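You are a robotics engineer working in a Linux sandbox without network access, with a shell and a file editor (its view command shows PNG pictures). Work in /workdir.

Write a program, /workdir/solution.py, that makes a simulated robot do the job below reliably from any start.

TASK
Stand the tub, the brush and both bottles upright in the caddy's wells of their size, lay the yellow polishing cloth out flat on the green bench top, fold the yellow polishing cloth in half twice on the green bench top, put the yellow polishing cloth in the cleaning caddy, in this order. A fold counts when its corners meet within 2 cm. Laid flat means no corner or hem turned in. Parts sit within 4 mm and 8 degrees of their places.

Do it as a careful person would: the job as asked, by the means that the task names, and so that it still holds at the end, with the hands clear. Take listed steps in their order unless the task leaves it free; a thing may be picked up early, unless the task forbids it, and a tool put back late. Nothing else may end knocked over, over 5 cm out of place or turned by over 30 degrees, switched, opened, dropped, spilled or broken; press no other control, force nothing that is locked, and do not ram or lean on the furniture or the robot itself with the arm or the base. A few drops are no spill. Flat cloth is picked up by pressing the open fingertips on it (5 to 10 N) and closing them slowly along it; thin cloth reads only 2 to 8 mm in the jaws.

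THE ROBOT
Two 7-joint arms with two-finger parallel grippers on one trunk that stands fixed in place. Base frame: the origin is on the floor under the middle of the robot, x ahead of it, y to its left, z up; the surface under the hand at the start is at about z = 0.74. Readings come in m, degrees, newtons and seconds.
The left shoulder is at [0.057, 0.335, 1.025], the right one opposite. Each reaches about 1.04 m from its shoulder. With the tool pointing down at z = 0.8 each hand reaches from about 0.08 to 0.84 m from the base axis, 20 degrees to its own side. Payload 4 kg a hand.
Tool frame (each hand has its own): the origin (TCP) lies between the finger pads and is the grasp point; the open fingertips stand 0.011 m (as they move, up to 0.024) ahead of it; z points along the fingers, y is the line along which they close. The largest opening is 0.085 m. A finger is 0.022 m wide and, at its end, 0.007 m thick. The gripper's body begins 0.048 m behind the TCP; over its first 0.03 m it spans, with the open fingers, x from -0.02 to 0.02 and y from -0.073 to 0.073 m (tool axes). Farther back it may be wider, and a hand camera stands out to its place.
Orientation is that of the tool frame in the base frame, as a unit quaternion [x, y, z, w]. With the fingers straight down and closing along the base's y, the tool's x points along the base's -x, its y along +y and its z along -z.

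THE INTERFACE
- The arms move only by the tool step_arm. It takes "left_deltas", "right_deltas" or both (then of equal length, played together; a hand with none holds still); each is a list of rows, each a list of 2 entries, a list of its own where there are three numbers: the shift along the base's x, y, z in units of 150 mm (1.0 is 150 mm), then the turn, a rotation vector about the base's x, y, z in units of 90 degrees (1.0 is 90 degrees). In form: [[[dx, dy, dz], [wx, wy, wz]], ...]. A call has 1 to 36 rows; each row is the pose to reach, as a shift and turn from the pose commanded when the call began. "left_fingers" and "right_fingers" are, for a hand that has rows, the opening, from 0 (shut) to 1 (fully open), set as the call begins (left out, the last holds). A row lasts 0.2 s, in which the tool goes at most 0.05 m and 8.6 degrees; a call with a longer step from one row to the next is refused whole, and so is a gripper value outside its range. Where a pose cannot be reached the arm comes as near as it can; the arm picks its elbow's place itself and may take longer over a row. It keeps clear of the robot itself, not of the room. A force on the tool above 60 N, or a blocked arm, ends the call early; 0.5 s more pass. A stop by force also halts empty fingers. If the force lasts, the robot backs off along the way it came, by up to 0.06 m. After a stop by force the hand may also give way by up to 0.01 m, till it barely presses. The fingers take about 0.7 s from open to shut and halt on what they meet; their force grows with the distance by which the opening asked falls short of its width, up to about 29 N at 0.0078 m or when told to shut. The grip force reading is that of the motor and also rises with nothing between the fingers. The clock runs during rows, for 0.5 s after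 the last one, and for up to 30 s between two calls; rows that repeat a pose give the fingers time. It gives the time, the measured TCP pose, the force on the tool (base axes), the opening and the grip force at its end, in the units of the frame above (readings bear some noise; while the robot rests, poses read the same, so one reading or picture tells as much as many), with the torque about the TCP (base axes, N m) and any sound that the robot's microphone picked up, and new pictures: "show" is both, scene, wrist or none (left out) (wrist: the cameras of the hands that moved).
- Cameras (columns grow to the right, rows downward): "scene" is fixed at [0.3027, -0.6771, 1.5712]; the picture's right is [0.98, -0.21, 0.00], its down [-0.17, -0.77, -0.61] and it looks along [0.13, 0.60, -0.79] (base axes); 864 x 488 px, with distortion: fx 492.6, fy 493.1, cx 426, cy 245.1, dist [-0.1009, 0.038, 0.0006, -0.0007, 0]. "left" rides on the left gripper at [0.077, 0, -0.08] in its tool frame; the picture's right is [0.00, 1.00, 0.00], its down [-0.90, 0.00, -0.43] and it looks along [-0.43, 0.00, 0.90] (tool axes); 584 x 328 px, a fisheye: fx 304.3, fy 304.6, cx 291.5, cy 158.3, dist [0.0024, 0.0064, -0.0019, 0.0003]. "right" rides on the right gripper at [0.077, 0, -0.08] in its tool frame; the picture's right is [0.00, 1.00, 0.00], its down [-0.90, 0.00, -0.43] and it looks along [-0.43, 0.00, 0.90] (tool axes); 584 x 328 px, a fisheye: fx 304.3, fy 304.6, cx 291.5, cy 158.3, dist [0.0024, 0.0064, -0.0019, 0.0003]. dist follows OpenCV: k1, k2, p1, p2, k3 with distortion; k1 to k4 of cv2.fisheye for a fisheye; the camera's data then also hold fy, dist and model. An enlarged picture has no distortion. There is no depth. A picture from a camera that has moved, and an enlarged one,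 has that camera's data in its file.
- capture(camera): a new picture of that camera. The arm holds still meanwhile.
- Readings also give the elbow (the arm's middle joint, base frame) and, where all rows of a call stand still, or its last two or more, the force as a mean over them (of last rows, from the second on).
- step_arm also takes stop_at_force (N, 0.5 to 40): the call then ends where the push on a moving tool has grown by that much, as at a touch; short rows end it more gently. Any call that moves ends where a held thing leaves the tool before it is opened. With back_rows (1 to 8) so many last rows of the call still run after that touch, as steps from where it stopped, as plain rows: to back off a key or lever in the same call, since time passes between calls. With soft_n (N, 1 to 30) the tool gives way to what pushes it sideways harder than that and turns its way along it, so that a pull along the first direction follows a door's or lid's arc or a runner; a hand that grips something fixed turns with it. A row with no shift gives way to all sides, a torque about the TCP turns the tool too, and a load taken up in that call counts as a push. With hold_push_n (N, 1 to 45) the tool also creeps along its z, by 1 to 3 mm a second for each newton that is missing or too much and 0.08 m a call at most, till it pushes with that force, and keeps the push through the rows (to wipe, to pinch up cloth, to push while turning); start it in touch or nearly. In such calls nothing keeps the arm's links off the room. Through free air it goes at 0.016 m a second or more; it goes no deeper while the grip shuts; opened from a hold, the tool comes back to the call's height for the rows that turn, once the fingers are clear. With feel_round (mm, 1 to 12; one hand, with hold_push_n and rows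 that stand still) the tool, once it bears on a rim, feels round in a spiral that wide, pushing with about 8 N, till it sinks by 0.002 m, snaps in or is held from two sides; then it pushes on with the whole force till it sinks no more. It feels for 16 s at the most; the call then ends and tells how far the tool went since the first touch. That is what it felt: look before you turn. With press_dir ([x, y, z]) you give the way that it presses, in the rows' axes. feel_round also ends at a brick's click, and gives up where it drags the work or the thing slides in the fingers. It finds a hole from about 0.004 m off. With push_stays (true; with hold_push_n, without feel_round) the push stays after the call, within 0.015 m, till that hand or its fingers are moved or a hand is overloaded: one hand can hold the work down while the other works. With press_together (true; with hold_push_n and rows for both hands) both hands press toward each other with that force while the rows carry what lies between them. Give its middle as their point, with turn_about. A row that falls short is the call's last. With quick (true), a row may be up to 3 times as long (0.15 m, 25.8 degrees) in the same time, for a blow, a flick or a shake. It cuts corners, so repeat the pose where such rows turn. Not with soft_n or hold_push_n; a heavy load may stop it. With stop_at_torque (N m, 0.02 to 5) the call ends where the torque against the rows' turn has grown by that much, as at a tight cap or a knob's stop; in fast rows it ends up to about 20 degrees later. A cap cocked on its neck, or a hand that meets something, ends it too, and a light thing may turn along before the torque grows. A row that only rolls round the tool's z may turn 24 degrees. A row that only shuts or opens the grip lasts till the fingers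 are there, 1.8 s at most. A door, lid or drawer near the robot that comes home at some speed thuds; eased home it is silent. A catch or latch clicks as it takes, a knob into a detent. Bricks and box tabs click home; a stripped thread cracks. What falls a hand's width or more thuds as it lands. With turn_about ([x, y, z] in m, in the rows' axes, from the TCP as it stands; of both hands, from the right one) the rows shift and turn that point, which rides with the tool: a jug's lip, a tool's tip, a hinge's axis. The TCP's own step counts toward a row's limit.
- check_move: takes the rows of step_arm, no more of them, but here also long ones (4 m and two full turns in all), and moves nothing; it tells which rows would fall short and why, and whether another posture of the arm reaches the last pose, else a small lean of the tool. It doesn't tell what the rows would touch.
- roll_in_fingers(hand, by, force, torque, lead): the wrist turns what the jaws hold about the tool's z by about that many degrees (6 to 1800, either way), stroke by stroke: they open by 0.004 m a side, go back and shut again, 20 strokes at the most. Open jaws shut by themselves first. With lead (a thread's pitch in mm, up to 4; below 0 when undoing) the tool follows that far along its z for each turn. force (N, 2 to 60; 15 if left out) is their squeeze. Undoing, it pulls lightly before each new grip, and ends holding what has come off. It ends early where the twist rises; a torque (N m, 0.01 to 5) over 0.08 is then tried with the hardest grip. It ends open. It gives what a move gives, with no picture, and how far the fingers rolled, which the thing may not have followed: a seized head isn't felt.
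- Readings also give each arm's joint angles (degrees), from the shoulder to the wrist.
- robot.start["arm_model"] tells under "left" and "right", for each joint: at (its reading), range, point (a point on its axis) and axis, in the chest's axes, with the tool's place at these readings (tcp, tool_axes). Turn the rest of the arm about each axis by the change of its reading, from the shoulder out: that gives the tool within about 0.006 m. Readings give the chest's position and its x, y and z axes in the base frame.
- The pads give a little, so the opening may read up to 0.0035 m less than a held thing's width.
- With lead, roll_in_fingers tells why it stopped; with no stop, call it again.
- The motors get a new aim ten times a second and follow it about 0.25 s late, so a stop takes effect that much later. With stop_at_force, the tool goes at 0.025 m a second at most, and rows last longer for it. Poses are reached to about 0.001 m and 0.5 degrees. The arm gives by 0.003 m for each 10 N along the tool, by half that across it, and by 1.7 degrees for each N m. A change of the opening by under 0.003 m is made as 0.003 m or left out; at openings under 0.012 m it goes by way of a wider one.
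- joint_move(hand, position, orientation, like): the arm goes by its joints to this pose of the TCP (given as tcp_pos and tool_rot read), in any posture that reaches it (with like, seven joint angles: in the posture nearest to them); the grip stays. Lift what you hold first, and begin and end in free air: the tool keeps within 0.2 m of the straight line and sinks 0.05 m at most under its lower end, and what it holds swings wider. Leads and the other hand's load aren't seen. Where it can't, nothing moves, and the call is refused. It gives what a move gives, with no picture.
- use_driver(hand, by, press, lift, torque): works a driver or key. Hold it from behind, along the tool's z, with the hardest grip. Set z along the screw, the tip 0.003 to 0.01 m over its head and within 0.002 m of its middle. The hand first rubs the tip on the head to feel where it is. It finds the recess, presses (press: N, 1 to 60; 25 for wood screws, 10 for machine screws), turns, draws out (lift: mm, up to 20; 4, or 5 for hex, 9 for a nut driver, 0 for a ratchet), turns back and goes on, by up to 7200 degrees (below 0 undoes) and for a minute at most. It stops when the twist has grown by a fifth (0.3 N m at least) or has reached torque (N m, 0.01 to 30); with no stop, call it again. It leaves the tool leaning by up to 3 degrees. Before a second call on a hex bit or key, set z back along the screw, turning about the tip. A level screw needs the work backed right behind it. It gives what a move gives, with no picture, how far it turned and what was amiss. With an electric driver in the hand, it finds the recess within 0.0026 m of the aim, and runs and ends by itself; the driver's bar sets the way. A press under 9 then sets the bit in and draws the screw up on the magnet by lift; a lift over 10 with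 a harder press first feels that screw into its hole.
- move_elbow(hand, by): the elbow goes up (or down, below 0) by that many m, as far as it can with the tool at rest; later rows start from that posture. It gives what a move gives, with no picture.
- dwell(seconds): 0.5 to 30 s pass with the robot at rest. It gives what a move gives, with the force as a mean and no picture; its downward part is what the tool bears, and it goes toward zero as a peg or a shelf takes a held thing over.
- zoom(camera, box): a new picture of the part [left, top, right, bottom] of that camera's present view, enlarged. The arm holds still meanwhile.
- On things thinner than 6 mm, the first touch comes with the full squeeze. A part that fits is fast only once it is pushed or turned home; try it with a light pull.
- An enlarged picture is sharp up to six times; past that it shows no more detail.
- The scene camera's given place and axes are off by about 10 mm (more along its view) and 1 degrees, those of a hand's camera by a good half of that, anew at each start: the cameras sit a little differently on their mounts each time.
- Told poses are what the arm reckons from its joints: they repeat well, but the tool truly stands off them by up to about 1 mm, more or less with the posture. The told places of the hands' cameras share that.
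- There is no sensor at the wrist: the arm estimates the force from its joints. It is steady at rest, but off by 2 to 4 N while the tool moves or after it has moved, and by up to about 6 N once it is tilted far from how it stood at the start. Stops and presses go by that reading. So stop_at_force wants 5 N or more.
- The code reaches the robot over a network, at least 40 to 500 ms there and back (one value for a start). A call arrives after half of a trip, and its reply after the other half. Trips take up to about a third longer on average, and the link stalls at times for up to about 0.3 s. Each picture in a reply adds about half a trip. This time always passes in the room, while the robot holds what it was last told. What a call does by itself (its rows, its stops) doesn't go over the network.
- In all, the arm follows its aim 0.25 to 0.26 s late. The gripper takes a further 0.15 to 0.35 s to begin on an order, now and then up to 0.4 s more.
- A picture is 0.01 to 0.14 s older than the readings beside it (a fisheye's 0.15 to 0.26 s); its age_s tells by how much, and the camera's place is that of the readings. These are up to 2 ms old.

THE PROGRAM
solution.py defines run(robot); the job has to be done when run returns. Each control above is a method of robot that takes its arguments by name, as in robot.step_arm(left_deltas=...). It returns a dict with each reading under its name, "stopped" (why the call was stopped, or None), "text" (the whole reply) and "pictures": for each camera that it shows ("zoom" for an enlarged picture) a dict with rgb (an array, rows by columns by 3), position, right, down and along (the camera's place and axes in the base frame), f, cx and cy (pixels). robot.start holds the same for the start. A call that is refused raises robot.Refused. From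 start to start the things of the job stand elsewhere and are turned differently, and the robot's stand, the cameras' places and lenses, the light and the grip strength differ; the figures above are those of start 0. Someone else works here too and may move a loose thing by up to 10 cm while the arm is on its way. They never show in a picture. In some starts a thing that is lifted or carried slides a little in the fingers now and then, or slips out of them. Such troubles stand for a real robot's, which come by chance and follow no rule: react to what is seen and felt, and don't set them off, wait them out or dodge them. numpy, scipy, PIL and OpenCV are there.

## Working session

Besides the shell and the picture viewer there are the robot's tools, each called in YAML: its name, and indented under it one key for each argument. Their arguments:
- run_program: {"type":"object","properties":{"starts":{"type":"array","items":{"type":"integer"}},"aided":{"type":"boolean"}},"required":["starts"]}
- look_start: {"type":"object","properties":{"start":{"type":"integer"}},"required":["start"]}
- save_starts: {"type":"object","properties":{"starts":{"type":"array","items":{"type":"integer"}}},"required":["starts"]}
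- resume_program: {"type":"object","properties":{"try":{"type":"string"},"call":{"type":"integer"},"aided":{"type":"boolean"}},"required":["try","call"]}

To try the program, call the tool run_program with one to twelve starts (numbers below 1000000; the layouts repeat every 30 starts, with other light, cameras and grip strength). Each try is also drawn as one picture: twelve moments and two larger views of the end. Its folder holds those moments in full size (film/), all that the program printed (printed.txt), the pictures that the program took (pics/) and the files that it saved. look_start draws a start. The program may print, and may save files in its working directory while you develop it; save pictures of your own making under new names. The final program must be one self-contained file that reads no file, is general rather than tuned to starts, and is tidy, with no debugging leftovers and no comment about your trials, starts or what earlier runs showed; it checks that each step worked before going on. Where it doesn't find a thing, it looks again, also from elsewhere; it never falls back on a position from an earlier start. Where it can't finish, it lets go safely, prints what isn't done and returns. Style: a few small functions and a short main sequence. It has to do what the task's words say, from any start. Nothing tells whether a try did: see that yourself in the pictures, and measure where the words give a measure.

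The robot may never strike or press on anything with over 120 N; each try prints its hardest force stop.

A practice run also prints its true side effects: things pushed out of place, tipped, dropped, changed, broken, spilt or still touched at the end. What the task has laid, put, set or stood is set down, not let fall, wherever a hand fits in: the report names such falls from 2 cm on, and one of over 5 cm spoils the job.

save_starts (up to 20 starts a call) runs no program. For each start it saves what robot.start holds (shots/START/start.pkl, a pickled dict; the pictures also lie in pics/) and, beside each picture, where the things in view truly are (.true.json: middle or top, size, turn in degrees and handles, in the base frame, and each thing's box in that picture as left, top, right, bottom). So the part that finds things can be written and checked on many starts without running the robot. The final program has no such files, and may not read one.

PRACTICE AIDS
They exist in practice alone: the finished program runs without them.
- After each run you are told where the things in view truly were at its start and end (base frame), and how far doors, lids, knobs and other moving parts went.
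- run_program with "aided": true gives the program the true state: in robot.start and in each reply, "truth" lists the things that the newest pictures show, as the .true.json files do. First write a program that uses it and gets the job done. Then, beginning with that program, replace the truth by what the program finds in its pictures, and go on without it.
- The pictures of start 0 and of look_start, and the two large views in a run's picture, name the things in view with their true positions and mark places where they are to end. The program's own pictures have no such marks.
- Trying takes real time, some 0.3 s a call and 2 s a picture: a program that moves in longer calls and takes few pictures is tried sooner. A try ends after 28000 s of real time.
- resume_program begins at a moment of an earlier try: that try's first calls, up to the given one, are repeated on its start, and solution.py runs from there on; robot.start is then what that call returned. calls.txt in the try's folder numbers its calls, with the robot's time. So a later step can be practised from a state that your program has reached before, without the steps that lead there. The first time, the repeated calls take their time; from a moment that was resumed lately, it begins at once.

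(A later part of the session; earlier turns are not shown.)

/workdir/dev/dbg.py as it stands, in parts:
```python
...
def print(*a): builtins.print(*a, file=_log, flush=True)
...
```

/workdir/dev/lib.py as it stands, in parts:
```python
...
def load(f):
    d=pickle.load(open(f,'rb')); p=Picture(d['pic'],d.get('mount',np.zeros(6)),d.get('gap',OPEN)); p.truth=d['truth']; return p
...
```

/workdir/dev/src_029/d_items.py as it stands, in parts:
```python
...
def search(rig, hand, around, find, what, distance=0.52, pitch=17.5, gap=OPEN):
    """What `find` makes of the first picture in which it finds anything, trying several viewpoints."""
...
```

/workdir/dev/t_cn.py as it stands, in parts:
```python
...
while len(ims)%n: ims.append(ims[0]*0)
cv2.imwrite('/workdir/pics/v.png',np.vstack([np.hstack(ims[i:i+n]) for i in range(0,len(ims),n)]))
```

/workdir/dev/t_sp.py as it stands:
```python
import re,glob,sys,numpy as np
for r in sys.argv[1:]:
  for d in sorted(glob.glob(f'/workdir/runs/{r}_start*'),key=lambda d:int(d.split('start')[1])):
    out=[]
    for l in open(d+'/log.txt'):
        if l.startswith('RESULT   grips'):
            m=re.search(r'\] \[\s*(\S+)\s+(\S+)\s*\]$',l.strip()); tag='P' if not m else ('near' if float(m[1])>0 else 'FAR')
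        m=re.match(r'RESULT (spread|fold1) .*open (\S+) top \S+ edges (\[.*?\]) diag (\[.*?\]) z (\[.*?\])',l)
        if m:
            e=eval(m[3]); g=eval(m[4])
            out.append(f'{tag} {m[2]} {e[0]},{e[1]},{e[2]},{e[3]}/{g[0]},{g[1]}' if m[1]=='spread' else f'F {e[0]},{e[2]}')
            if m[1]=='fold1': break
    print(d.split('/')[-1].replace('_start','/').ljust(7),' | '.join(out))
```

run_program:
  starts: [4,5,6,7,8,9,11,12,13,15,17,23]
  aided: true

```text
start 4: the program ran to its end; ended at 329 s after 127 calls; force stops 0; side effects: none; picture: runs/038_start4/film.png
truly, at the start (base frame, m): cleaning caddy middle [0.44, 0.063, 0.754], turned -92.0 degrees; green swab tub middle [0.258, 0.167, 0.78], turned -92.0 degrees; blue screen spray middle [0.252, 0.037, 0.792], turned -92.0 degrees; red keyboard brush middle [0.255, 0.099, 0.78], turned -92.0 degrees; orange dropper bottle middle [0.25, -0.021, 0.779], turned -92.0 degrees; yellow polishing cloth middle [0.395, -0.337, 0.759], its own corners [[0.462, -0.36, 0.741], [0.472, -0.266, 0.741], [0.305, -0.354, 0.741], [0.391, -0.463, 0.741]], 25% lying open; green bench top top [0.53, -0.355, 0.74], turned -90.0 degrees; cleaning caddy top [0.441, 0.097, 0.744], turned -92.0 degrees; bottle tray middle [0.254, 0.079, 0.744], turned -92.0 degrees
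truly, at the end (base frame, m): cleaning caddy middle [0.44, 0.063, 0.754], turned -92.0 degrees; green swab tub middle [0.258, 0.167, 0.78], turned -92.0 degrees; blue screen spray middle [0.252, 0.037, 0.792], turned -92.0 degrees; red keyboard brush middle [0.255, 0.099, 0.78], turned -92.0 degrees; orange dropper bottle middle [0.25, -0.021, 0.779], turned -92.0 degrees; yellow polishing cloth middle [0.43, 0.106, 0.754], its own corners [[0.508, 0.033, 0.745], [0.371, 0.148, 0.757], [0.498, 0.029, 0.757], [0.5, 0.028, 0.75]], 21% lying open; green bench top top [0.53, -0.355, 0.74], turned -90.0 degrees; cleaning caddy top [0.441, 0.097, 0.744], turned -92.0 degrees; bottle tray middle [0.254, 0.079, 0.744], turned -92.0 degrees

start 5: the program ran to its end; ended at 227 s after 86 calls; force stops 0; side effects: polishing cloth is still touched; picture: runs/038_start5/film.png
truly, at the start (base frame, m): cleaning caddy middle [0.555, 0.17, 0.754], turned -90.0 degrees; green swab tub middle [0.361, 0.256, 0.78], turned -90.0 degrees; blue screen spray middle [0.361, 0.126, 0.792], turned -90.0 degrees; red keyboard brush middle [0.361, 0.188, 0.78], turned -90.0 degrees; orange dropper bottle middle [0.36, 0.068, 0.779], turned -90.0 degrees; yellow polishing cloth middle [0.495, -0.237, 0.759], its own corners [[0.562, -0.26, 0.741], [0.572, -0.166, 0.741], [0.405, -0.254, 0.741], [0.491, -0.363, 0.741]], 25% lying open; green bench top top [0.63, -0.255, 0.74], turned -90.0 degrees; cleaning caddy top [0.555, 0.204, 0.744], turned -90.0 degrees; bottle tray middle [0.361, 0.168, 0.744], turned -90.0 degrees
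truly, at the end (base frame, m): cleaning caddy middle [0.555, 0.17, 0.754], turned -90.0 degrees; green swab tub middle [0.361, 0.256, 0.78], turned -90.0 degrees; blue screen spray middle [0.361, 0.126, 0.792], turned -90.0 degrees; red keyboard brush middle [0.361, 0.188, 0.78], turned -90.0 degrees; orange dropper bottle middle [0.36, 0.068, 0.779], turned -90.0 degrees; yellow polishing cloth middle [0.541, -0.162, 0.749], its own corners [[0.562, -0.26, 0.742], [0.564, -0.252, 0.755], [0.555, -0.25, 0.756], [0.561, -0.253, 0.741]], 18% lying open; green bench top top [0.63, -0.255, 0.74], turned -90.0 degrees; cleaning caddy top [0.555, 0.204, 0.744], turned -90.0 degrees; bottle tray middle [0.361, 0.168, 0.744], turned -90.0 degrees

start 6: the program ran to its end; ended at 263 s after 107 calls; force stops 0; side effects: none; picture: runs/038_start6/film.png
truly, at the start (base frame, m): cleaning caddy middle [0.549, 0.18, 0.754], turned -90.0 degrees; green swab tub middle [0.351, 0.28, 0.78], turned -88.0 degrees; blue screen spray middle [0.355, 0.15, 0.792], turned -88.0 degrees; red keyboard brush middle [0.353, 0.212, 0.78], turned -88.0 degrees; orange dropper bottle middle [0.357, 0.092, 0.779], turned -88.0 degrees; yellow polishing cloth middle [0.495, -0.237, 0.759], its own corners [[0.562, -0.26, 0.741], [0.572, -0.166, 0.741], [0.405, -0.254, 0.741], [0.491, -0.363, 0.741]], 25% lying open; green bench top top [0.63, -0.255, 0.74], turned -90.0 degrees; cleaning caddy top [0.549, 0.214, 0.744], turned -90.0 degrees; bottle tray middle [0.354, 0.192, 0.744], turned -88.0 degrees
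truly, at the end (base frame, m): cleaning caddy middle [0.549, 0.18, 0.754], turned -90.0 degrees; green swab tub middle [0.351, 0.28, 0.78], turned -88.0 degrees; blue screen spray middle [0.355, 0.15, 0.792], turned -88.0 degrees; red keyboard brush middle [0.353, 0.212, 0.78], turned -88.0 degrees; orange dropper bottle middle [0.357, 0.092, 0.779], turned -88.0 degrees; yellow polishing cloth middle [0.549, 0.221, 0.752], its own corners [[0.635, 0.159, 0.747], [0.629, 0.157, 0.76], [0.546, 0.19, 0.786], [0.63, 0.164, 0.745]], 24% lying open; green bench top top [0.63, -0.255, 0.74], turned -90.0 degrees; cleaning caddy top [0.549, 0.214, 0.744], turned -90.0 degrees; bottle tray middle [0.354, 0.192, 0.744], turned -88.0 degrees

start 7: the program ran to its end; ended at 296 s after 110 calls; force stops 0; side effects: none; picture: runs/038_start7/film.png
truly, at the start (base frame, m): cleaning caddy middle [0.44, 0.168, 0.754], turned -88.0 degrees; green swab tub middle [0.268, 0.258, 0.78], turned -90.0 degrees; blue screen spray middle [0.268, 0.128, 0.792], turned -90.0 degrees; red keyboard brush middle [0.268, 0.19, 0.78], turned -90.0 degrees; orange dropper bottle middle [0.268, 0.07, 0.779], turned -90.0 degrees; yellow polishing cloth middle [0.395, -0.237, 0.759], its own corners [[0.462, -0.26, 0.741], [0.472, -0.166, 0.741], [0.305, -0.254, 0.741], [0.391, -0.363, 0.741]], 25% lying open; green bench top top [0.53, -0.255, 0.74], turned -90.0 degrees; cleaning caddy top [0.439, 0.202, 0.744], turned -88.0 degrees; bottle tray middle [0.268, 0.17, 0.744], turned -90.0 degrees
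truly, at the end (base frame, m): cleaning caddy middle [0.44, 0.168, 0.754], turned -88.0 degrees; green swab tub middle [0.268, 0.258, 0.78], turned -90.0 degrees; blue screen spray middle [0.268, 0.128, 0.792], turned -90.0 degrees; red keyboard brush middle [0.268, 0.19, 0.78], turned -90.0 degrees; orange dropper bottle middle [0.268, 0.07, 0.779], turned -90.0 degrees; yellow polishing cloth middle [0.448, 0.206, 0.751], its own corners [[0.503, 0.131, 0.746], [0.536, 0.125, 0.748], [0.519, 0.122, 0.755], [0.499, 0.135, 0.745]], 27% lying open; green bench top top [0.53, -0.255, 0.74], turned -90.0 degrees; cleaning caddy top [0.439, 0.202, 0.744], turned -88.0 degrees; bottle tray middle [0.268, 0.17, 0.744], turned -90.0 degrees

start 8: the program ran to its end; ended at 269 s after 110 calls; force stops 0; side effects: none; picture: runs/038_start8/film.png
truly, at the start (base frame, m): cleaning caddy middle [0.6, 0.162, 0.754], turned -90.0 degrees; green swab tub middle [0.403, 0.246, 0.78], turned -90.0 degrees; blue screen spray middle [0.404, 0.116, 0.792], turned -90.0 degrees; red keyboard brush middle [0.404, 0.178, 0.78], turned -90.0 degrees; orange dropper bottle middle [0.405, 0.058, 0.779], turned -90.0 degrees; yellow polishing cloth middle [0.545, -0.237, 0.759], its own corners [[0.612, -0.26, 0.741], [0.622, -0.166, 0.741], [0.455, -0.254, 0.741], [0.541, -0.363, 0.741]], 25% lying open; green bench top top [0.68, -0.255, 0.74], turned -90.0 degrees; cleaning caddy top [0.6, 0.196, 0.744], turned -90.0 degrees; bottle tray middle [0.404, 0.158, 0.744], turned -90.0 degrees
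truly, at the end (base frame, m): cleaning caddy middle [0.6, 0.162, 0.754], turned -90.0 degrees; green swab tub middle [0.403, 0.246, 0.78], turned -90.0 degrees; blue screen spray middle [0.404, 0.116, 0.792], turned -90.0 degrees; red keyboard brush middle [0.404, 0.178, 0.78], turned -90.0 degrees; orange dropper bottle middle [0.405, 0.058, 0.779], turned -90.0 degrees; yellow polishing cloth middle [0.603, 0.203, 0.753], its own corners [[0.683, 0.135, 0.745], [0.681, 0.131, 0.759], [0.672, 0.127, 0.755], [0.658, 0.14, 0.745]], 24% lying open; green bench top top [0.68, -0.255, 0.74], turned -90.0 degrees; cleaning caddy top [0.6, 0.196, 0.744], turned -90.0 degrees; bottle tray middle [0.404, 0.158, 0.744], turned -90.0 degrees

start 9: the program ran to its end; ended at 261 s after 107 calls; force stops 0; side effects: none; picture: runs/038_start9/film.png
truly, at the start (base frame, m): cleaning caddy middle [0.502, 0.157, 0.754], turned -88.0 degrees; green swab tub middle [0.311, 0.287, 0.78], turned -88.0 degrees; blue screen spray middle [0.315, 0.157, 0.792], turned -88.0 degrees; red keyboard brush middle [0.313, 0.219, 0.78], turned -88.0 degrees; orange dropper bottle middle [0.317, 0.099, 0.779], turned -88.0 degrees; yellow polishing cloth middle [0.445, -0.237, 0.759], its own corners [[0.512, -0.26, 0.741], [0.522, -0.166, 0.741], [0.355, -0.254, 0.741], [0.441, -0.363, 0.741]], 25% lying open; green bench top top [0.58, -0.255, 0.74], turned -90.0 degrees; cleaning caddy top [0.501, 0.191, 0.744], turned -88.0 degrees; bottle tray middle [0.314, 0.199, 0.744], turned -88.0 degrees
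truly, at the end (base frame, m): cleaning caddy middle [0.502, 0.157, 0.754], turned -88.0 degrees; green swab tub middle [0.311, 0.287, 0.78], turned -88.0 degrees; blue screen spray middle [0.315, 0.157, 0.792], turned -88.0 degrees; red keyboard brush middle [0.313, 0.219, 0.78], turned -88.0 degrees; orange dropper bottle middle [0.317, 0.099, 0.779], turned -88.0 degrees; yellow polishing cloth middle [0.504, 0.201, 0.753], its own corners [[0.571, 0.118, 0.745], [0.582, 0.135, 0.761], [0.569, 0.13, 0.753], [0.574, 0.14, 0.745]], 24% lying open; green bench top top [0.58, -0.255, 0.74], turned -90.0 degrees; cleaning caddy top [0.501, 0.191, 0.744], turned -88.0 degrees; bottle tray middle [0.314, 0.199, 0.744], turned -88.0 degrees

start 11: the program ran to its end; ended at 256 s after 107 calls; force stops 0; side effects: none; picture: runs/038_start11/film.png
truly, at the start (base frame, m): cleaning caddy middle [0.555, 0.22, 0.754], turned -90.0 degrees; green swab tub middle [0.363, 0.331, 0.78], turned -90.0 degrees; blue screen spray middle [0.362, 0.201, 0.792], turned -90.0 degrees; red keyboard brush middle [0.363, 0.263, 0.78], turned -90.0 degrees; orange dropper bottle middle [0.362, 0.143, 0.779], turned -90.0 degrees; yellow polishing cloth middle [0.495, -0.187, 0.759], its own corners [[0.562, -0.21, 0.741], [0.572, -0.116, 0.741], [0.405, -0.204, 0.741], [0.491, -0.313, 0.741]], 25% lying open; green bench top top [0.63, -0.205, 0.74], turned -90.0 degrees; cleaning caddy top [0.555, 0.254, 0.744], turned -90.0 degrees; bottle tray middle [0.362, 0.243, 0.744], turned -90.0 degrees
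truly, at the end (base frame, m): cleaning caddy middle [0.555, 0.22, 0.754], turned -90.0 degrees; green swab tub middle [0.363, 0.331, 0.78], turned -90.0 degrees; blue screen spray middle [0.362, 0.201, 0.792], turned -90.0 degrees; red keyboard brush middle [0.363, 0.263, 0.78], turned -90.0 degrees; orange dropper bottle middle [0.362, 0.143, 0.779], turned -90.0 degrees; yellow polishing cloth middle [0.56, 0.263, 0.754], its own corners [[0.628, 0.188, 0.745], [0.628, 0.185, 0.749], [0.614, 0.183, 0.752], [0.569, 0.242, 0.745]], 22% lying open; green bench top top [0.63, -0.205, 0.74], turned -90.0 degrees; cleaning caddy top [0.555, 0.254, 0.744], turned -90.0 degrees; bottle tray middle [0.362, 0.243, 0.744], turned -90.0 degrees

start 12: the program ran to its end; ended at 281 s after 110 calls; force stops 0; side effects: none; picture: runs/038_start12/film.png
truly, at the start (base frame, m): cleaning caddy middle [0.443, 0.207, 0.754], turned -91.0 degrees; green swab tub middle [0.257, 0.243, 0.78], turned -93.0 degrees; blue screen spray middle [0.25, 0.113, 0.792], turned -93.0 degrees; red keyboard brush middle [0.253, 0.175, 0.78], turned -93.0 degrees; orange dropper bottle middle [0.247, 0.055, 0.779], turned -93.0 degrees; yellow polishing cloth middle [0.395, -0.237, 0.759], its own corners [[0.462, -0.26, 0.741], [0.472, -0.166, 0.741], [0.305, -0.254, 0.741], [0.391, -0.363, 0.741]], 25% lying open; green bench top top [0.53, -0.255, 0.74], turned -90.0 degrees; cleaning caddy top [0.444, 0.241, 0.744], turned -91.0 degrees; bottle tray middle [0.252, 0.155, 0.744], turned -93.0 degrees
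truly, at the end (base frame, m): cleaning caddy middle [0.443, 0.207, 0.754], turned -91.0 degrees; green swab tub middle [0.257, 0.243, 0.78], turned -93.0 degrees; blue screen spray middle [0.25, 0.113, 0.792], turned -93.0 degrees; red keyboard brush middle [0.253, 0.175, 0.78], turned -93.0 degrees; orange dropper bottle middle [0.247, 0.055, 0.779], turned -93.0 degrees; yellow polishing cloth middle [0.443, 0.249, 0.751], its own corners [[0.527, 0.183, 0.746], [0.526, 0.183, 0.758], [0.511, 0.178, 0.759], [0.518, 0.184, 0.745]], 24% lying open; green bench top top [0.53, -0.255, 0.74], turned -90.0 degrees; cleaning caddy top [0.444, 0.241, 0.744], turned -91.0 degrees; bottle tray middle [0.252, 0.155, 0.744], turned -93.0 degrees

start 13: the program ran to its end; ended at 267 s after 107 calls; force stops 0; side effects: none; picture: runs/038_start13/film.png
truly, at the start (base frame, m): cleaning caddy middle [0.495, 0.158, 0.754], turned -91.0 degrees; green swab tub middle [0.308, 0.288, 0.78], turned -90.0 degrees; blue screen spray middle [0.309, 0.158, 0.792], turned -90.0 degrees; red keyboard brush middle [0.308, 0.22, 0.78], turned -90.0 degrees; orange dropper bottle middle [0.309, 0.1, 0.779], turned -90.0 degrees; yellow polishing cloth middle [0.445, -0.237, 0.759], its own corners [[0.512, -0.26, 0.741], [0.522, -0.166, 0.741], [0.355, -0.254, 0.741], [0.441, -0.363, 0.741]], 25% lying open; green bench top top [0.58, -0.255, 0.74], turned -90.0 degrees; cleaning caddy top [0.496, 0.192, 0.744], turned -91.0 degrees; bottle tray middle [0.308, 0.2, 0.744], turned -90.0 degrees
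truly, at the end (base frame, m): cleaning caddy middle [0.495, 0.158, 0.754], turned -91.0 degrees; green swab tub middle [0.308, 0.288, 0.78], turned -90.0 degrees; blue screen spray middle [0.309, 0.158, 0.792], turned -90.0 degrees; red keyboard brush middle [0.308, 0.22, 0.78], turned -90.0 degrees; orange dropper bottle middle [0.309, 0.1, 0.779], turned -90.0 degrees; yellow polishing cloth middle [0.499, 0.194, 0.752], its own corners [[0.564, 0.113, 0.745], [0.56, 0.107, 0.755], [0.561, 0.109, 0.756], [0.564, 0.126, 0.745]], 24% lying open; green bench top top [0.58, -0.255, 0.74], turned -90.0 degrees; cleaning caddy top [0.496, 0.192, 0.744], turned -91.0 degrees; bottle tray middle [0.308, 0.2, 0.744], turned -90.0 degrees

start 15: the program ran to its end; ended at 278 s after 110 calls; force stops 0; side effects: none; picture: runs/038_start15/film.png
truly, at the start (base frame, m): cleaning caddy middle [0.499, 0.114, 0.754], turned -90.0 degrees; green swab tub middle [0.324, 0.199, 0.78], turned -91.0 degrees; blue screen spray middle [0.32, 0.069, 0.792], turned -91.0 degrees; red keyboard brush middle [0.322, 0.131, 0.78], turned -91.0 degrees; orange dropper bottle middle [0.319, 0.011, 0.779], turned -91.0 degrees; yellow polishing cloth middle [0.445, -0.287, 0.759], its own corners [[0.512, -0.31, 0.741], [0.522, -0.216, 0.741], [0.355, -0.304, 0.741], [0.441, -0.413, 0.741]], 25% lying open; green bench top top [0.58, -0.305, 0.74], turned -90.0 degrees; cleaning caddy top [0.5, 0.148, 0.744], turned -90.0 degrees; bottle tray middle [0.321, 0.111, 0.744], turned -91.0 degrees
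truly, at the end (base frame, m): cleaning caddy middle [0.499, 0.114, 0.754], turned -90.0 degrees; green swab tub middle [0.324, 0.199, 0.78], turned -91.0 degrees; blue screen spray middle [0.32, 0.069, 0.792], turned -91.0 degrees; red keyboard brush middle [0.322, 0.131, 0.78], turned -91.0 degrees; orange dropper bottle middle [0.319, 0.011, 0.779], turned -91.0 degrees; yellow polishing cloth middle [0.508, 0.152, 0.75], its own corners [[0.581, 0.075, 0.747], [0.576, 0.07, 0.758], [0.562, 0.067, 0.755], [0.576, 0.08, 0.745]], 26% lying open; green bench top top [0.58, -0.305, 0.74], turned -90.0 degrees; cleaning caddy top [0.5, 0.148, 0.744], turned -90.0 degrees; bottle tray middle [0.321, 0.111, 0.744], turned -91.0 degrees

start 17: the program ran to its end; ended at 296 s after 107 calls; force stops 0; side effects: none; picture: runs/038_start17/film.png
truly, at the start (base frame, m): cleaning caddy middle [0.543, 0.221, 0.754], turned -87.0 degrees; green swab tub middle [0.362, 0.31, 0.78], turned -94.0 degrees; blue screen spray middle [0.353, 0.18, 0.792], turned -94.0 degrees; red keyboard brush middle [0.357, 0.242, 0.78], turned -94.0 degrees; orange dropper bottle middle [0.349, 0.122, 0.779], turned -94.0 degrees; yellow polishing cloth middle [0.495, -0.187, 0.759], its own corners [[0.562, -0.21, 0.741], [0.572, -0.116, 0.741], [0.405, -0.204, 0.741], [0.491, -0.313, 0.741]], 25% lying open; green bench top top [0.63, -0.205, 0.74], turned -90.0 degrees; cleaning caddy top [0.542, 0.255, 0.744], turned -87.0 degrees; bottle tray middle [0.356, 0.222, 0.744], turned -94.0 degrees
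truly, at the end (base frame, m): cleaning caddy middle [0.543, 0.221, 0.754], turned -87.0 degrees; green swab tub middle [0.362, 0.31, 0.78], turned -94.0 degrees; blue screen spray middle [0.353, 0.18, 0.792], turned -94.0 degrees; red keyboard brush middle [0.357, 0.242, 0.78], turned -94.0 degrees; orange dropper bottle middle [0.349, 0.122, 0.779], turned -94.0 degrees; yellow polishing cloth middle [0.54, 0.262, 0.75], its own corners [[0.624, 0.199, 0.746], [0.621, 0.196, 0.761], [0.61, 0.189, 0.759], [0.618, 0.203, 0.745]], 25% lying open; green bench top top [0.63, -0.205, 0.74], turned -90.0 degrees; cleaning caddy top [0.542, 0.255, 0.744], turned -87.0 degrees; bottle tray middle [0.356, 0.222, 0.744], turned -94.0 degrees

start 23: the program ran to its end; ended at 253 s after 107 calls; force stops 0; side effects: none; picture: runs/038_start23/film.png
truly, at the start (base frame, m): cleaning caddy middle [0.505, 0.27, 0.754], turned -90.0 degrees; green swab tub middle [0.331, 0.367, 0.78], turned -91.0 degrees; blue screen spray middle [0.329, 0.237, 0.792], turned -91.0 degrees; red keyboard brush middle [0.33, 0.299, 0.78], turned -91.0 degrees; orange dropper bottle middle [0.327, 0.179, 0.779], turned -91.0 degrees; yellow polishing cloth middle [0.445, -0.137, 0.759], its own corners [[0.512, -0.16, 0.741], [0.522, -0.066, 0.741], [0.355, -0.154, 0.741], [0.441, -0.263, 0.741]], 25% lying open; green bench top top [0.58, -0.155, 0.74], turned -90.0 degrees; cleaning caddy top [0.505, 0.304, 0.744], turned -90.0 degrees; bottle tray middle [0.33, 0.279, 0.744], turned -91.0 degrees
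truly, at the end (base frame, m): cleaning caddy middle [0.505, 0.27, 0.754], turned -90.0 degrees; green swab tub middle [0.331, 0.367, 0.78], turned -91.0 degrees; blue screen spray middle [0.329, 0.237, 0.792], turned -91.0 degrees; red keyboard brush middle [0.33, 0.299, 0.78], turned -91.0 degrees; orange dropper bottle middle [0.327, 0.179, 0.779], turned -91.0 degrees; yellow polishing cloth middle [0.497, 0.309, 0.752], its own corners [[0.568, 0.235, 0.745], [0.57, 0.233, 0.747], [0.569, 0.234, 0.749], [0.535, 0.236, 0.745]], 23% lying open; green bench top top [0.58, -0.155, 0.74], turned -90.0 degrees; cleaning caddy top [0.505, 0.304, 0.744], turned -90.0 degrees; bottle tray middle [0.33, 0.279, 0.744], turned -91.0 degrees
```

```bash
cd /workdir; python3 dev/t_fl.py 038 2>&1 | cut -c1-140; python3 dev/t_sp.py 038; python3 - <<'EOF'
import re,glob,numpy as np
for d in sorted(glob.glob('/workdir/runs/038_start*'),key=lambda d:int(d.split('start')[1])):
    T=open(d+'/log.txt').read(); out=[]; H0=None
    for m in re.finditer(r'PHASE np (\w+) (\d+) (\[\[.*?\]\]) (\[.*?\]) (\[.*?\]) (.*)',T):
        C=np.array(eval(m[3])); H=np.array(eval(m[6])); H0=H if H0 is None else H0
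        out.append(m[1]+' '+' '.join('(%d,%d)'%(1000*(H0[0,0]-C[k,0]),1000*(C[k,2]-.74)) for k in (1,0)))
    print(d[-7:],re.search(r'variant (\d+)',T)[1],' | '.join(out))
EOF
tail -8 runs/038_start5/log.txt | cut -c1-300
```

```text
== 4 ['0 (0.005, 0.0) (0.035, 0, 0)'] []
   before  a [   2   -2 -319 -315] v [ 0  0 -1  1] z [1 3 2 1] max 321
   pinched a [ -13  -17 -299 -329] v [2 2 0 4] z [ 1  3 12  1] max 316 hand -299 g10.1/33 2.4/15
   done    a [ -10  -13  -17 -142] v [ -1  -1   1 133] z [ 1  4 18 15] max 188
   tpinched a [ -48  -54  -57 -136] v [ -1  -1  -1 131] z [ 1  4 13 39] max 163 hand -123 g8.0/22 6.6/15
   thang   a [ 94  76  64 -26] v [-76 -81 -79  45] z [ 94 112 124 214] max 171 hand 0 g7.3/20 6.6/15
   tlaid   a [ 85  79  76 -14] v [-74 -80 -79  47] z [ 5  9 18 43] max 160
   topen   a [ 87  81  79 -30] v [-73 -79 -77  42] z [ 5  9 17 37] max 167
   tdone   a [ 84  76  74 -55] v [-74 -79 -78  39] z [ 5 10 17 17] max 179
== 5 ['25 (0.005, 1.5) (0.035, 1.7, 0)'] []
   before  a [   2   -2 -319 -315] v [-3  3  2 -2] z [1 1 1 1] max 320
   pinched a [ -13  -17 -303 -301] v [1 6 4 0] z [ 1  1  6 14] max 289 hand -300 g4.8/43 7.3/40
   done    a [-13 -16 -17 -15] v [-3  3  7  5] z [ 2  1 14 15] max 16
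== 6 ['15 (0.005, 0.0) (0.038, 0, 0)'] []
   before  a [   2   -2 -319 -315] v [-2  2  0  0] z [2 1 1 3] max 321
   pinched a [ -13  -14 -326 -295] v [-5 -1  5  0] z [ 1  1  1 12] max 313 hand -296 g6.4/15 2.6/20
   done    a [ -9 -10 -99 -15] v [-10  -5  47  -8] z [ 2  1  7 16] max 106
   tpinched a [ -33  -33 -111  -38] v [ 1  5 48  4] z [ 2  1 32 17] max 95 hand -113 g8.0/20 11.5/17
   thang   a [ 98  98 -21  89] v [-65 -60 -38 -62] z [ 92  92 211 101] max 121 hand 0 g8.0/20 7.7/9
   tlaid   a [95 92  5 89] v [-67 -61 -36 -68] z [ 7  5 34 21] max 98
   topen   a [102  97   5  96] v [-64 -59 -36 -66] z [ 7  5 32 21] max 104
   tdone   a [102  97  13  96] v [-64 -59 -33 -66] z [ 7  5 46 20] max 101
== 7 ['0 (0.005, 1.5) (0.035, 0, 0)'] []
   before  a [   3   -3 -317 -315] v [-3  3  3 -3] z [1 1 6 4] max 319
   pinched a [ -14  -18 -308 -303] v [-6  0  2 -4] z [ 1  1  4 24] max 293 hand -298 g6.7/11 10.8/32
   done    a [-13 -17   8  20] v [ -5   1 -13 -17] z [2 1 8 5] max 41
   tpinched a [-45 -49 -27 -12] v [ -6  -1 -18 -19] z [2 1 9 4] max 40 hand -117 g10.8/28 7.2/29
   thang   a [ 81  81  90 110] v [-72 -67 -86 -82] z [108 108  99  79] max 33 hand 0 g10.1/26 7.2/29
   tlaid   a [ 78  74  94 110] v [-79 -75 -88 -84] z [ 6  5 15  8] max 37
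   topen   a [ 80  76  97 113] v [-80 -76 -89 -85] z [ 6  5 15  8] max 38
   tdone   a [ 80  76  97 113] v [-80 -76 -89 -85] z [ 6  5 15  8] max 38
== 8 ['25 (0.005, 0.0) (0.035, 0, 0)'] []
   before  a [   2   -2 -319 -314] v [-2  2  1 -1] z [1 1 1 1] max 321
   pinched a [ -15  -19 -299 -299] v [-10  -7   0  -1] z [ 1  1  9 14] max 284 hand -298 g5.2/18 4.0/39
   done    a [ -9 -12 -12 -10] v [-10  -5 -12 -14] z [ 2  1 14 13] max 15
   tpinched a [-39 -41 -51 -42] v [ -8  -5 -12 -11] z [ 2  1 14 17] max 18 hand -131 g12.0/35 6.8/7
   thang   a [94 94 65 84] v [-67 -55 -78 -75] z [ 96  96 125 106] max 48 hand 0 g12.0/34 6.8/7
   tlaid   a [95 70 79 91] v [-70 -65 -79 -73] z [ 5  5 18 22] max 28
   topen   a [100  75  89  97] v [-68 -63 -76 -71] z [ 5  5 15 19] max 27
   tdone   a [99 74 88 97] v [-68 -63 -76 -72] z [ 5  5 15 19] max 28
== 9 ['15 (0.005, 1.5) (0.035, 1.7, 0)'] []
   before  a [   3   -3 -319 -315] v [-3  3  2 -2] z [1 1 1 1] max 322
   pinched a [ -15  -20 -299 -299] v [-15 -10   2  -4] z [ 1  1  9 14] max 284 hand -299 g11.1/35 3.7/35
   done    a [ -7 -13 -16 -13] v [-16 -11 -10 -15] z [ 3  1 14 16] max 15
   tpinched a [-37 -44 -55 -43] v [-14  -9 -13 -12] z [ 2  1 12 17] max 20 hand -131 g8.1/21 8.5/28
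   thang   a [ 93 103  61  85] v [-84 -58 -75 -70] z [ 95  85 127 103] max 60 hand 0 g7.0/18 8.1/27
   tlaid   a [70 76 71 87] v [-87 -66 -76 -72] z [ 5  5 19 18] max 26
   topen   a [86 89 84 97] v [-82 -60 -70 -65] z [ 5  5 13 21] max 25
   tdone   a [86 89 84 97] v [-82 -60 -70 -65] z [ 5  5 13 21] max 25
== 11 ['0 (0.005, 0.0) (0.038, 0, 0)'] []
   before  a [   0    0 -317 -315] v [-1  1  1 -1] z [1 1 1 1] max 317
   pinched a [ -18  -18 -307 -307] v [-4 -2  3 -1] z [ 1  1  8 22] max 289 hand -302 g6.5/13 10.8/23
   done    a [-19 -17 -25 -18] v [-6 -3  0 -3] z [ 2  1 13 13] max 14
   tpinched a [-56 -52 -73 -58] v [-10  -8 -11  -9] z [ 5  1 14 17] max 25 hand -134 g10.0/21 6.7/19
   thang   a [84 93 57 72] v [-75 -65 -80 -78] z [105  96 132 117] max 52 hand 0 g9.6/20 6.7/18
   tlaid   a [80 27 63 79] v [-81 -21 -85 -83] z [ 5  5 11  9] max 81
   topen   a [92 33 77 91] v [-76 -21 -80 -78] z [ 5  5 11  9] max 81
   tdone   a [92 33 78 92] v [-75 -21 -80 -78] z [ 5  5 12  9] max 82
== 12 ['25 (0.005, 1.5) (0.035, 0, 0)'] []
   before  a [   2   -2 -319 -316] v [-2  2  2 -2] z [1 1 1 1] max 321
   pinched a [ -14  -17 -298 -298] v [-5 -1  5 -2] z [ 2  1  7 10] max 284 hand -298 g6.7/25 3.5/6
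   done    a [-10 -15 -19 -12] v [-5 -1  3 -3] z [ 3  1 14 12] max 15
   tpinched a [-39 -44 -53 -41] v [4 6 3 5] z [ 3  1 15 13] max 18 hand -134 g8.5/28 11.5/27
   thang   a [100  97  77  95] v [-56 -60 -66 -60] z [ 89  92 112  94] max 28 hand 0 g8.0/29 11.5/28
   tlaid   a [96 88 80 96] v [-65 -63 -70 -65] z [ 6  5 18 19] max 20
   topen   a [98 89 82 98] v [-64 -63 -70 -65] z [ 6  5 19 18] max 21
   tdone   a [99 90 83 98] v [-64 -63 -69 -64] z [ 6  5 19 18] max 21
== 13 ['15 (0.005, 0.0) (0.035, 0, 0)'] []
   before  a [   2   -2 -319 -315] v [-3  3  1 -1] z [1 1 1 1] max 320
   pinched a [ -18  -21 -302 -301] v [-10  -5   1  -4] z [ 1  1 10 16] max 284 hand -301 g4.9/23 4.9/23
   done    a [-12 -15 -15 -17] v [-12  -6 -14 -18] z [ 2  1 15 13] max 17
   tpinched a [-55 -59 -59 -60] v [-21 -14 -24 -27] z [ 2  1 13 12] max 16 hand -131 g10.5/19 6.6/12
   thang   a [83 88 70 71] v [-83 -72 -94 -95] z [106 101 119 118] max 42 hand 0 g8.0/22 6.6/12
   tlaid   a [78 78 74 72] v [-90 -77 -93 -96] z [ 5  5 17 16] max 22
   topen   a [84 84 81 79] v [-88 -74 -91 -93] z [ 5  5 17 15] max 22
   tdone   a [84 84 81 80] v [-87 -74 -91 -93] z [ 5  5 16 15] max 21
== 15 ['0 (0.005, 1.5) (0.035, 1.7, 0)'] []
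   before  a [   3   -3 -317 -314] v [-3  3  1 -1] z [1 1 1 1] max 319
   pinched a [ -15  -18 -298 -299] v [-11  -6   2  -2] z [ 1  1 10 17] max 285 hand -298 g7.0/14 4.8/22
   done    a [-12 -15 -19 -16] v [-13  -6 -13 -17] z [ 2  1 15 14] max 16
   tpinched a [-42 -45 -57 -47] v [-16  -9 -19 -20] z [ 2  1 13 14] max 20 hand -133 g11.1/21 8.1/23
   thang   a [96 95 69 87] v [-72 -66 -82 -76] z [ 94  95 121 103] max 37 hand 0 g11.1/22 8.1/23
   tlaid   a [95 90 75 90] v [-78 -73 -85 -83] z [ 7  5 17 18] max 23
   topen   a [98 93 79 93] v [-79 -74 -87 -84] z [ 7  5 16 18] max 22
   tdone   a [98 93 79 93] v [-79 -74 -87 -84] z [ 7  5 15 18] max 22
== 17 ['25 (0.005, 0.0) (0.038, 0, 0)'] []
   before  a [   3   -3 -317 -313] v [-4  4  2 -2] z [3 3 5 3] max 320
   pinched a [ -11  -16 -297 -297] v [ 1  6  3 -2] z [ 4  3 10 16] max 286 hand -297 g3.9/40 3.9/40
   done    a [-10 -15  -8  -5] v [0 7 4 1] z [ 2  1 13 14] max 17
   tpinched a [-29 -33 -40 -28] v [11 15  6 13] z [ 3  1 11 16] max 16 hand -123 g6.7/33 10.9/38
   thang   a [102  99  80  95] v [-55 -57 -65 -63] z [ 88  91 110  95] max 25 hand 0 g6.7/33 10.9/38
   tlaid   a [95 89 81 92] v [-63 -60 -73 -66] z [ 6  5 19 22] max 22
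   topen   a [96 90 82 93] v [-63 -59 -73 -66] z [ 6  5 19 21] max 22
   tdone   a [96 90 83 93] v [-63 -59 -73 -66] z [ 6  5 19 21] max 21
== 23 ['15 (0.005, 1.5) (0.035, 0, 0)'] []
   before  a [   3   -3 -320 -315] v [-2  2  2 -2] z [1 1 4 3] max 323
   pinched a [ -13  -17 -305 -307] v [-3  1  1  0] z [ 2  1 17 20] max 294 hand -302 g7.3/43 9.1/43
   done    a [-13 -17 -12 -10] v [-3  1 -1 -6] z [ 3  1 10 10] max 13
   tpinched a [-56 -61 -56 -54] v [-2  0 -3 -4] z [ 3  1 12 11] max 12 hand -133 g12.3/43 8.4/44
   thang   a [83 80 77 82] v [-69 -70 -73 -67] z [106 109 112 107] max 29 hand 0 g9.5/40 8.0/43
   tlaid   a [77 45 78 79] v [-77 -76 -79 -80] z [5 5 9 7] max 34
   topen   a [78 45 79 80] v [-77 -76 -78 -79] z [5 5 8 7] max 35
   tdone   a [78 45 79 80] v [-77 -76 -78 -79] z [5 5 9 7] max 35
038/4   P 0.73 303,217,173,273/313,357 | P 0.85 257,302,271,317/408,404 | near 1.0 314,315,307,312/446,435 | F 4,4
038/5   P 0.96 313,314,304,294/439,427 | near 0.98 315,314,313,313/446,441 | F 7,6
038/6   P 0.97 315,314,301,293/438,427 | near 0.98 315,312,311,313/444,439 | F 5,4
038/7   P 0.94 310,312,298,284/430,421 | near 0.99 314,315,312,308/444,439 | F 8,6
038/8   P 0.96 311,313,308,300/444,427 | near 0.98 312,311,308,311/442,435 | F 6,5
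038/9   P 0.95 314,314,306,290/440,425 | near 0.99 313,312,312,314/445,439 | F 8,6
038/11  P 0.95 313,313,294,295/433,426 | near 0.99 310,312,311,316/440,442 | F 2,2
038/12  P 0.96 310,315,308,293/440,426 | near 1.0 316,315,314,313/446,442 | F 6,5
038/13  P 0.92 309,314,247,290/396,421 | near 1.0 313,313,314,314/446,440 | F 7,4
038/15  P 0.94 309,313,300,293/436,423 | near 0.98 314,312,310,312/443,439 | F 7,3
038/17  P 0.94 304,313,309,250/443,385 | near 0.99 315,314,313,309/446,437 | F 9,6
038/23  P 0.95 310,312,299,296/439,421 | near 0.99 314,313,311,314/445,439 | F 7,6
_start4 0 held (-272,14) (-279,1) | open (-272,14) (-279,1) | swept (-269,14) (-279,1)
_start5 25 held (0,15) (1,14) | open (32,1) (32,1) | swept (36,1) (38,1)
_start6 15 held (0,12) (1,11) | open (28,1) (30,1) | swept (35,1) (36,1)
_start7 0 held (0,7) (0,7) | open (23,2) (29,1) | swept (37,1) (40,1)
_start8 25 held (0,15) (1,13) | open (24,1) (21,1) | swept (43,1) (40,1)
_start9 15 held (0,12) (0,10) | open (29,1) (30,1) | swept (36,1) (36,1)
start11 0 held (0,5) (0,4) | open (23,1) (24,1) | swept (39,1) (30,1)
start12 25 held (0,15) (0,14) | open (30,1) (34,1) | swept (36,1) (37,1)
start13 15 held (0,13) (0,11) | open (30,1) (31,1) | swept (39,1) (36,1)
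start15 0 held (0,7) (1,4) | open (24,1) (28,1) | swept (33,1) (36,1)
start17 25 held (0,15) (0,14) | open (30,1) (33,1) | swept (38,1) (36,1)
start23 15 held (0,13) (1,11) | open (29,1) (31,1) | swept (36,1) (37,1)
  File "solution.py", line 395, in shift
    return self.move({hand: self.pose[hand] + [*by, 0, 0, 0] for hand in hands}, **options)
           ~~~~~~~~~^^^^^^^^^^^^^^^^^^^^^^^^^^^^^^^^^^^^^^^^^^^^^^^^^^^^^^^^^^^^^^^^^^^^^^^
  File "solution.py", line 391, in move
    raise Trouble(self.reply["stopped"] or "a pose was out of reach")
<run_path>.Trouble: stopped in row 1 (right hand): the held thing left the tool; the commanded pose is now the measured one

RESULT CRASH
```

```bash
cd /workdir
cat > dev/phs.py <<'EOF'
# phs.py run starts phases  -> sheet of right-camera crops
import sys,re,glob,pickle,cv2,numpy as np
run,sts,phs=sys.argv[1],sys.argv[2].split(','),sys.argv[3].split(','); box=eval(sys.argv[4]) if len(sys.argv)>4 else (150,60,440,328); W=int(sys.argv[5]) if len(sys.argv)>5 else 400; cols=int(sys.argv[6]) if len(sys.argv)>6 else 4; ims=[]
for s in sts:
    T=open(f'/workdir/runs/{run}_start{s}/log.txt').read()
    for ph in phs:
        m=re.search(rf'PHASE \w+ {ph} (\d+)',T); im=np.zeros((328,584,3),np.uint8)
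        if m: im=pickle.load(open(glob.glob(f'/workdir/runs/{run}_start{s}/{int(m[1]):03d}_*.pkl')[0],'rb'))['pic']['rgb'][:,:,::-1]
        im=im[box[1]:box[3],box[0]:box[2]]; im=cv2.resize(im,(W,W*im.shape[0]//im.shape[1]),interpolation=cv2.INTER_CUBIC); im=np.uint8(255*(im/255)**.7)
        cv2.putText(im,f'{s} {ph}',(4,14),0,.5,(0,0,255),1); ims.append(im)
while len(ims)%cols: ims.append(ims[0]*0)
cv2.imwrite('/workdir/pics/v.png',np.vstack([np.hstack(ims[i:i+cols]) for i in range(0,len(ims),cols)]))
EOF
python3 dev/phs.py 038 13,23,12,15,8,9 tpinched,thang "(200,110,400,290)" 400 4
```

```text
(no output)
```

View /workdir/pics/v.png

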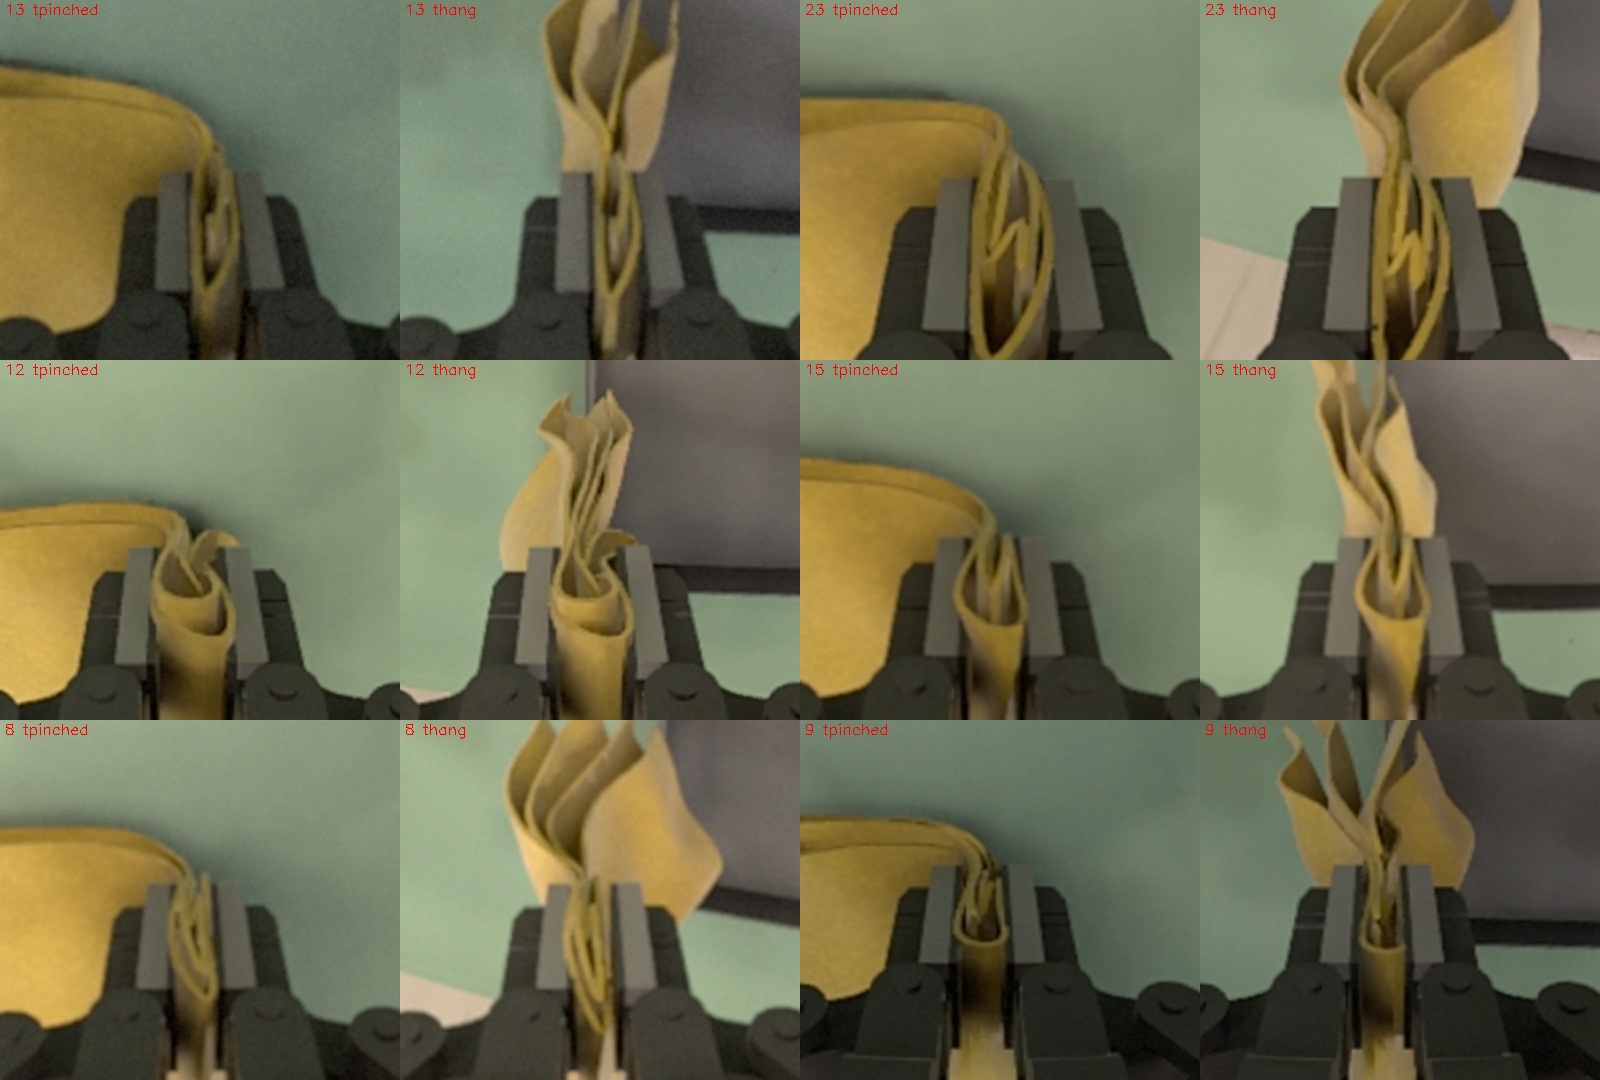

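```bash
cd /workdir; python3 dev/phs.py 038 4,6,7,11,23,5,9,12,15,8,13,17 pinched "(190,110,410,290)" 400 4
```

```text
(no output)
```

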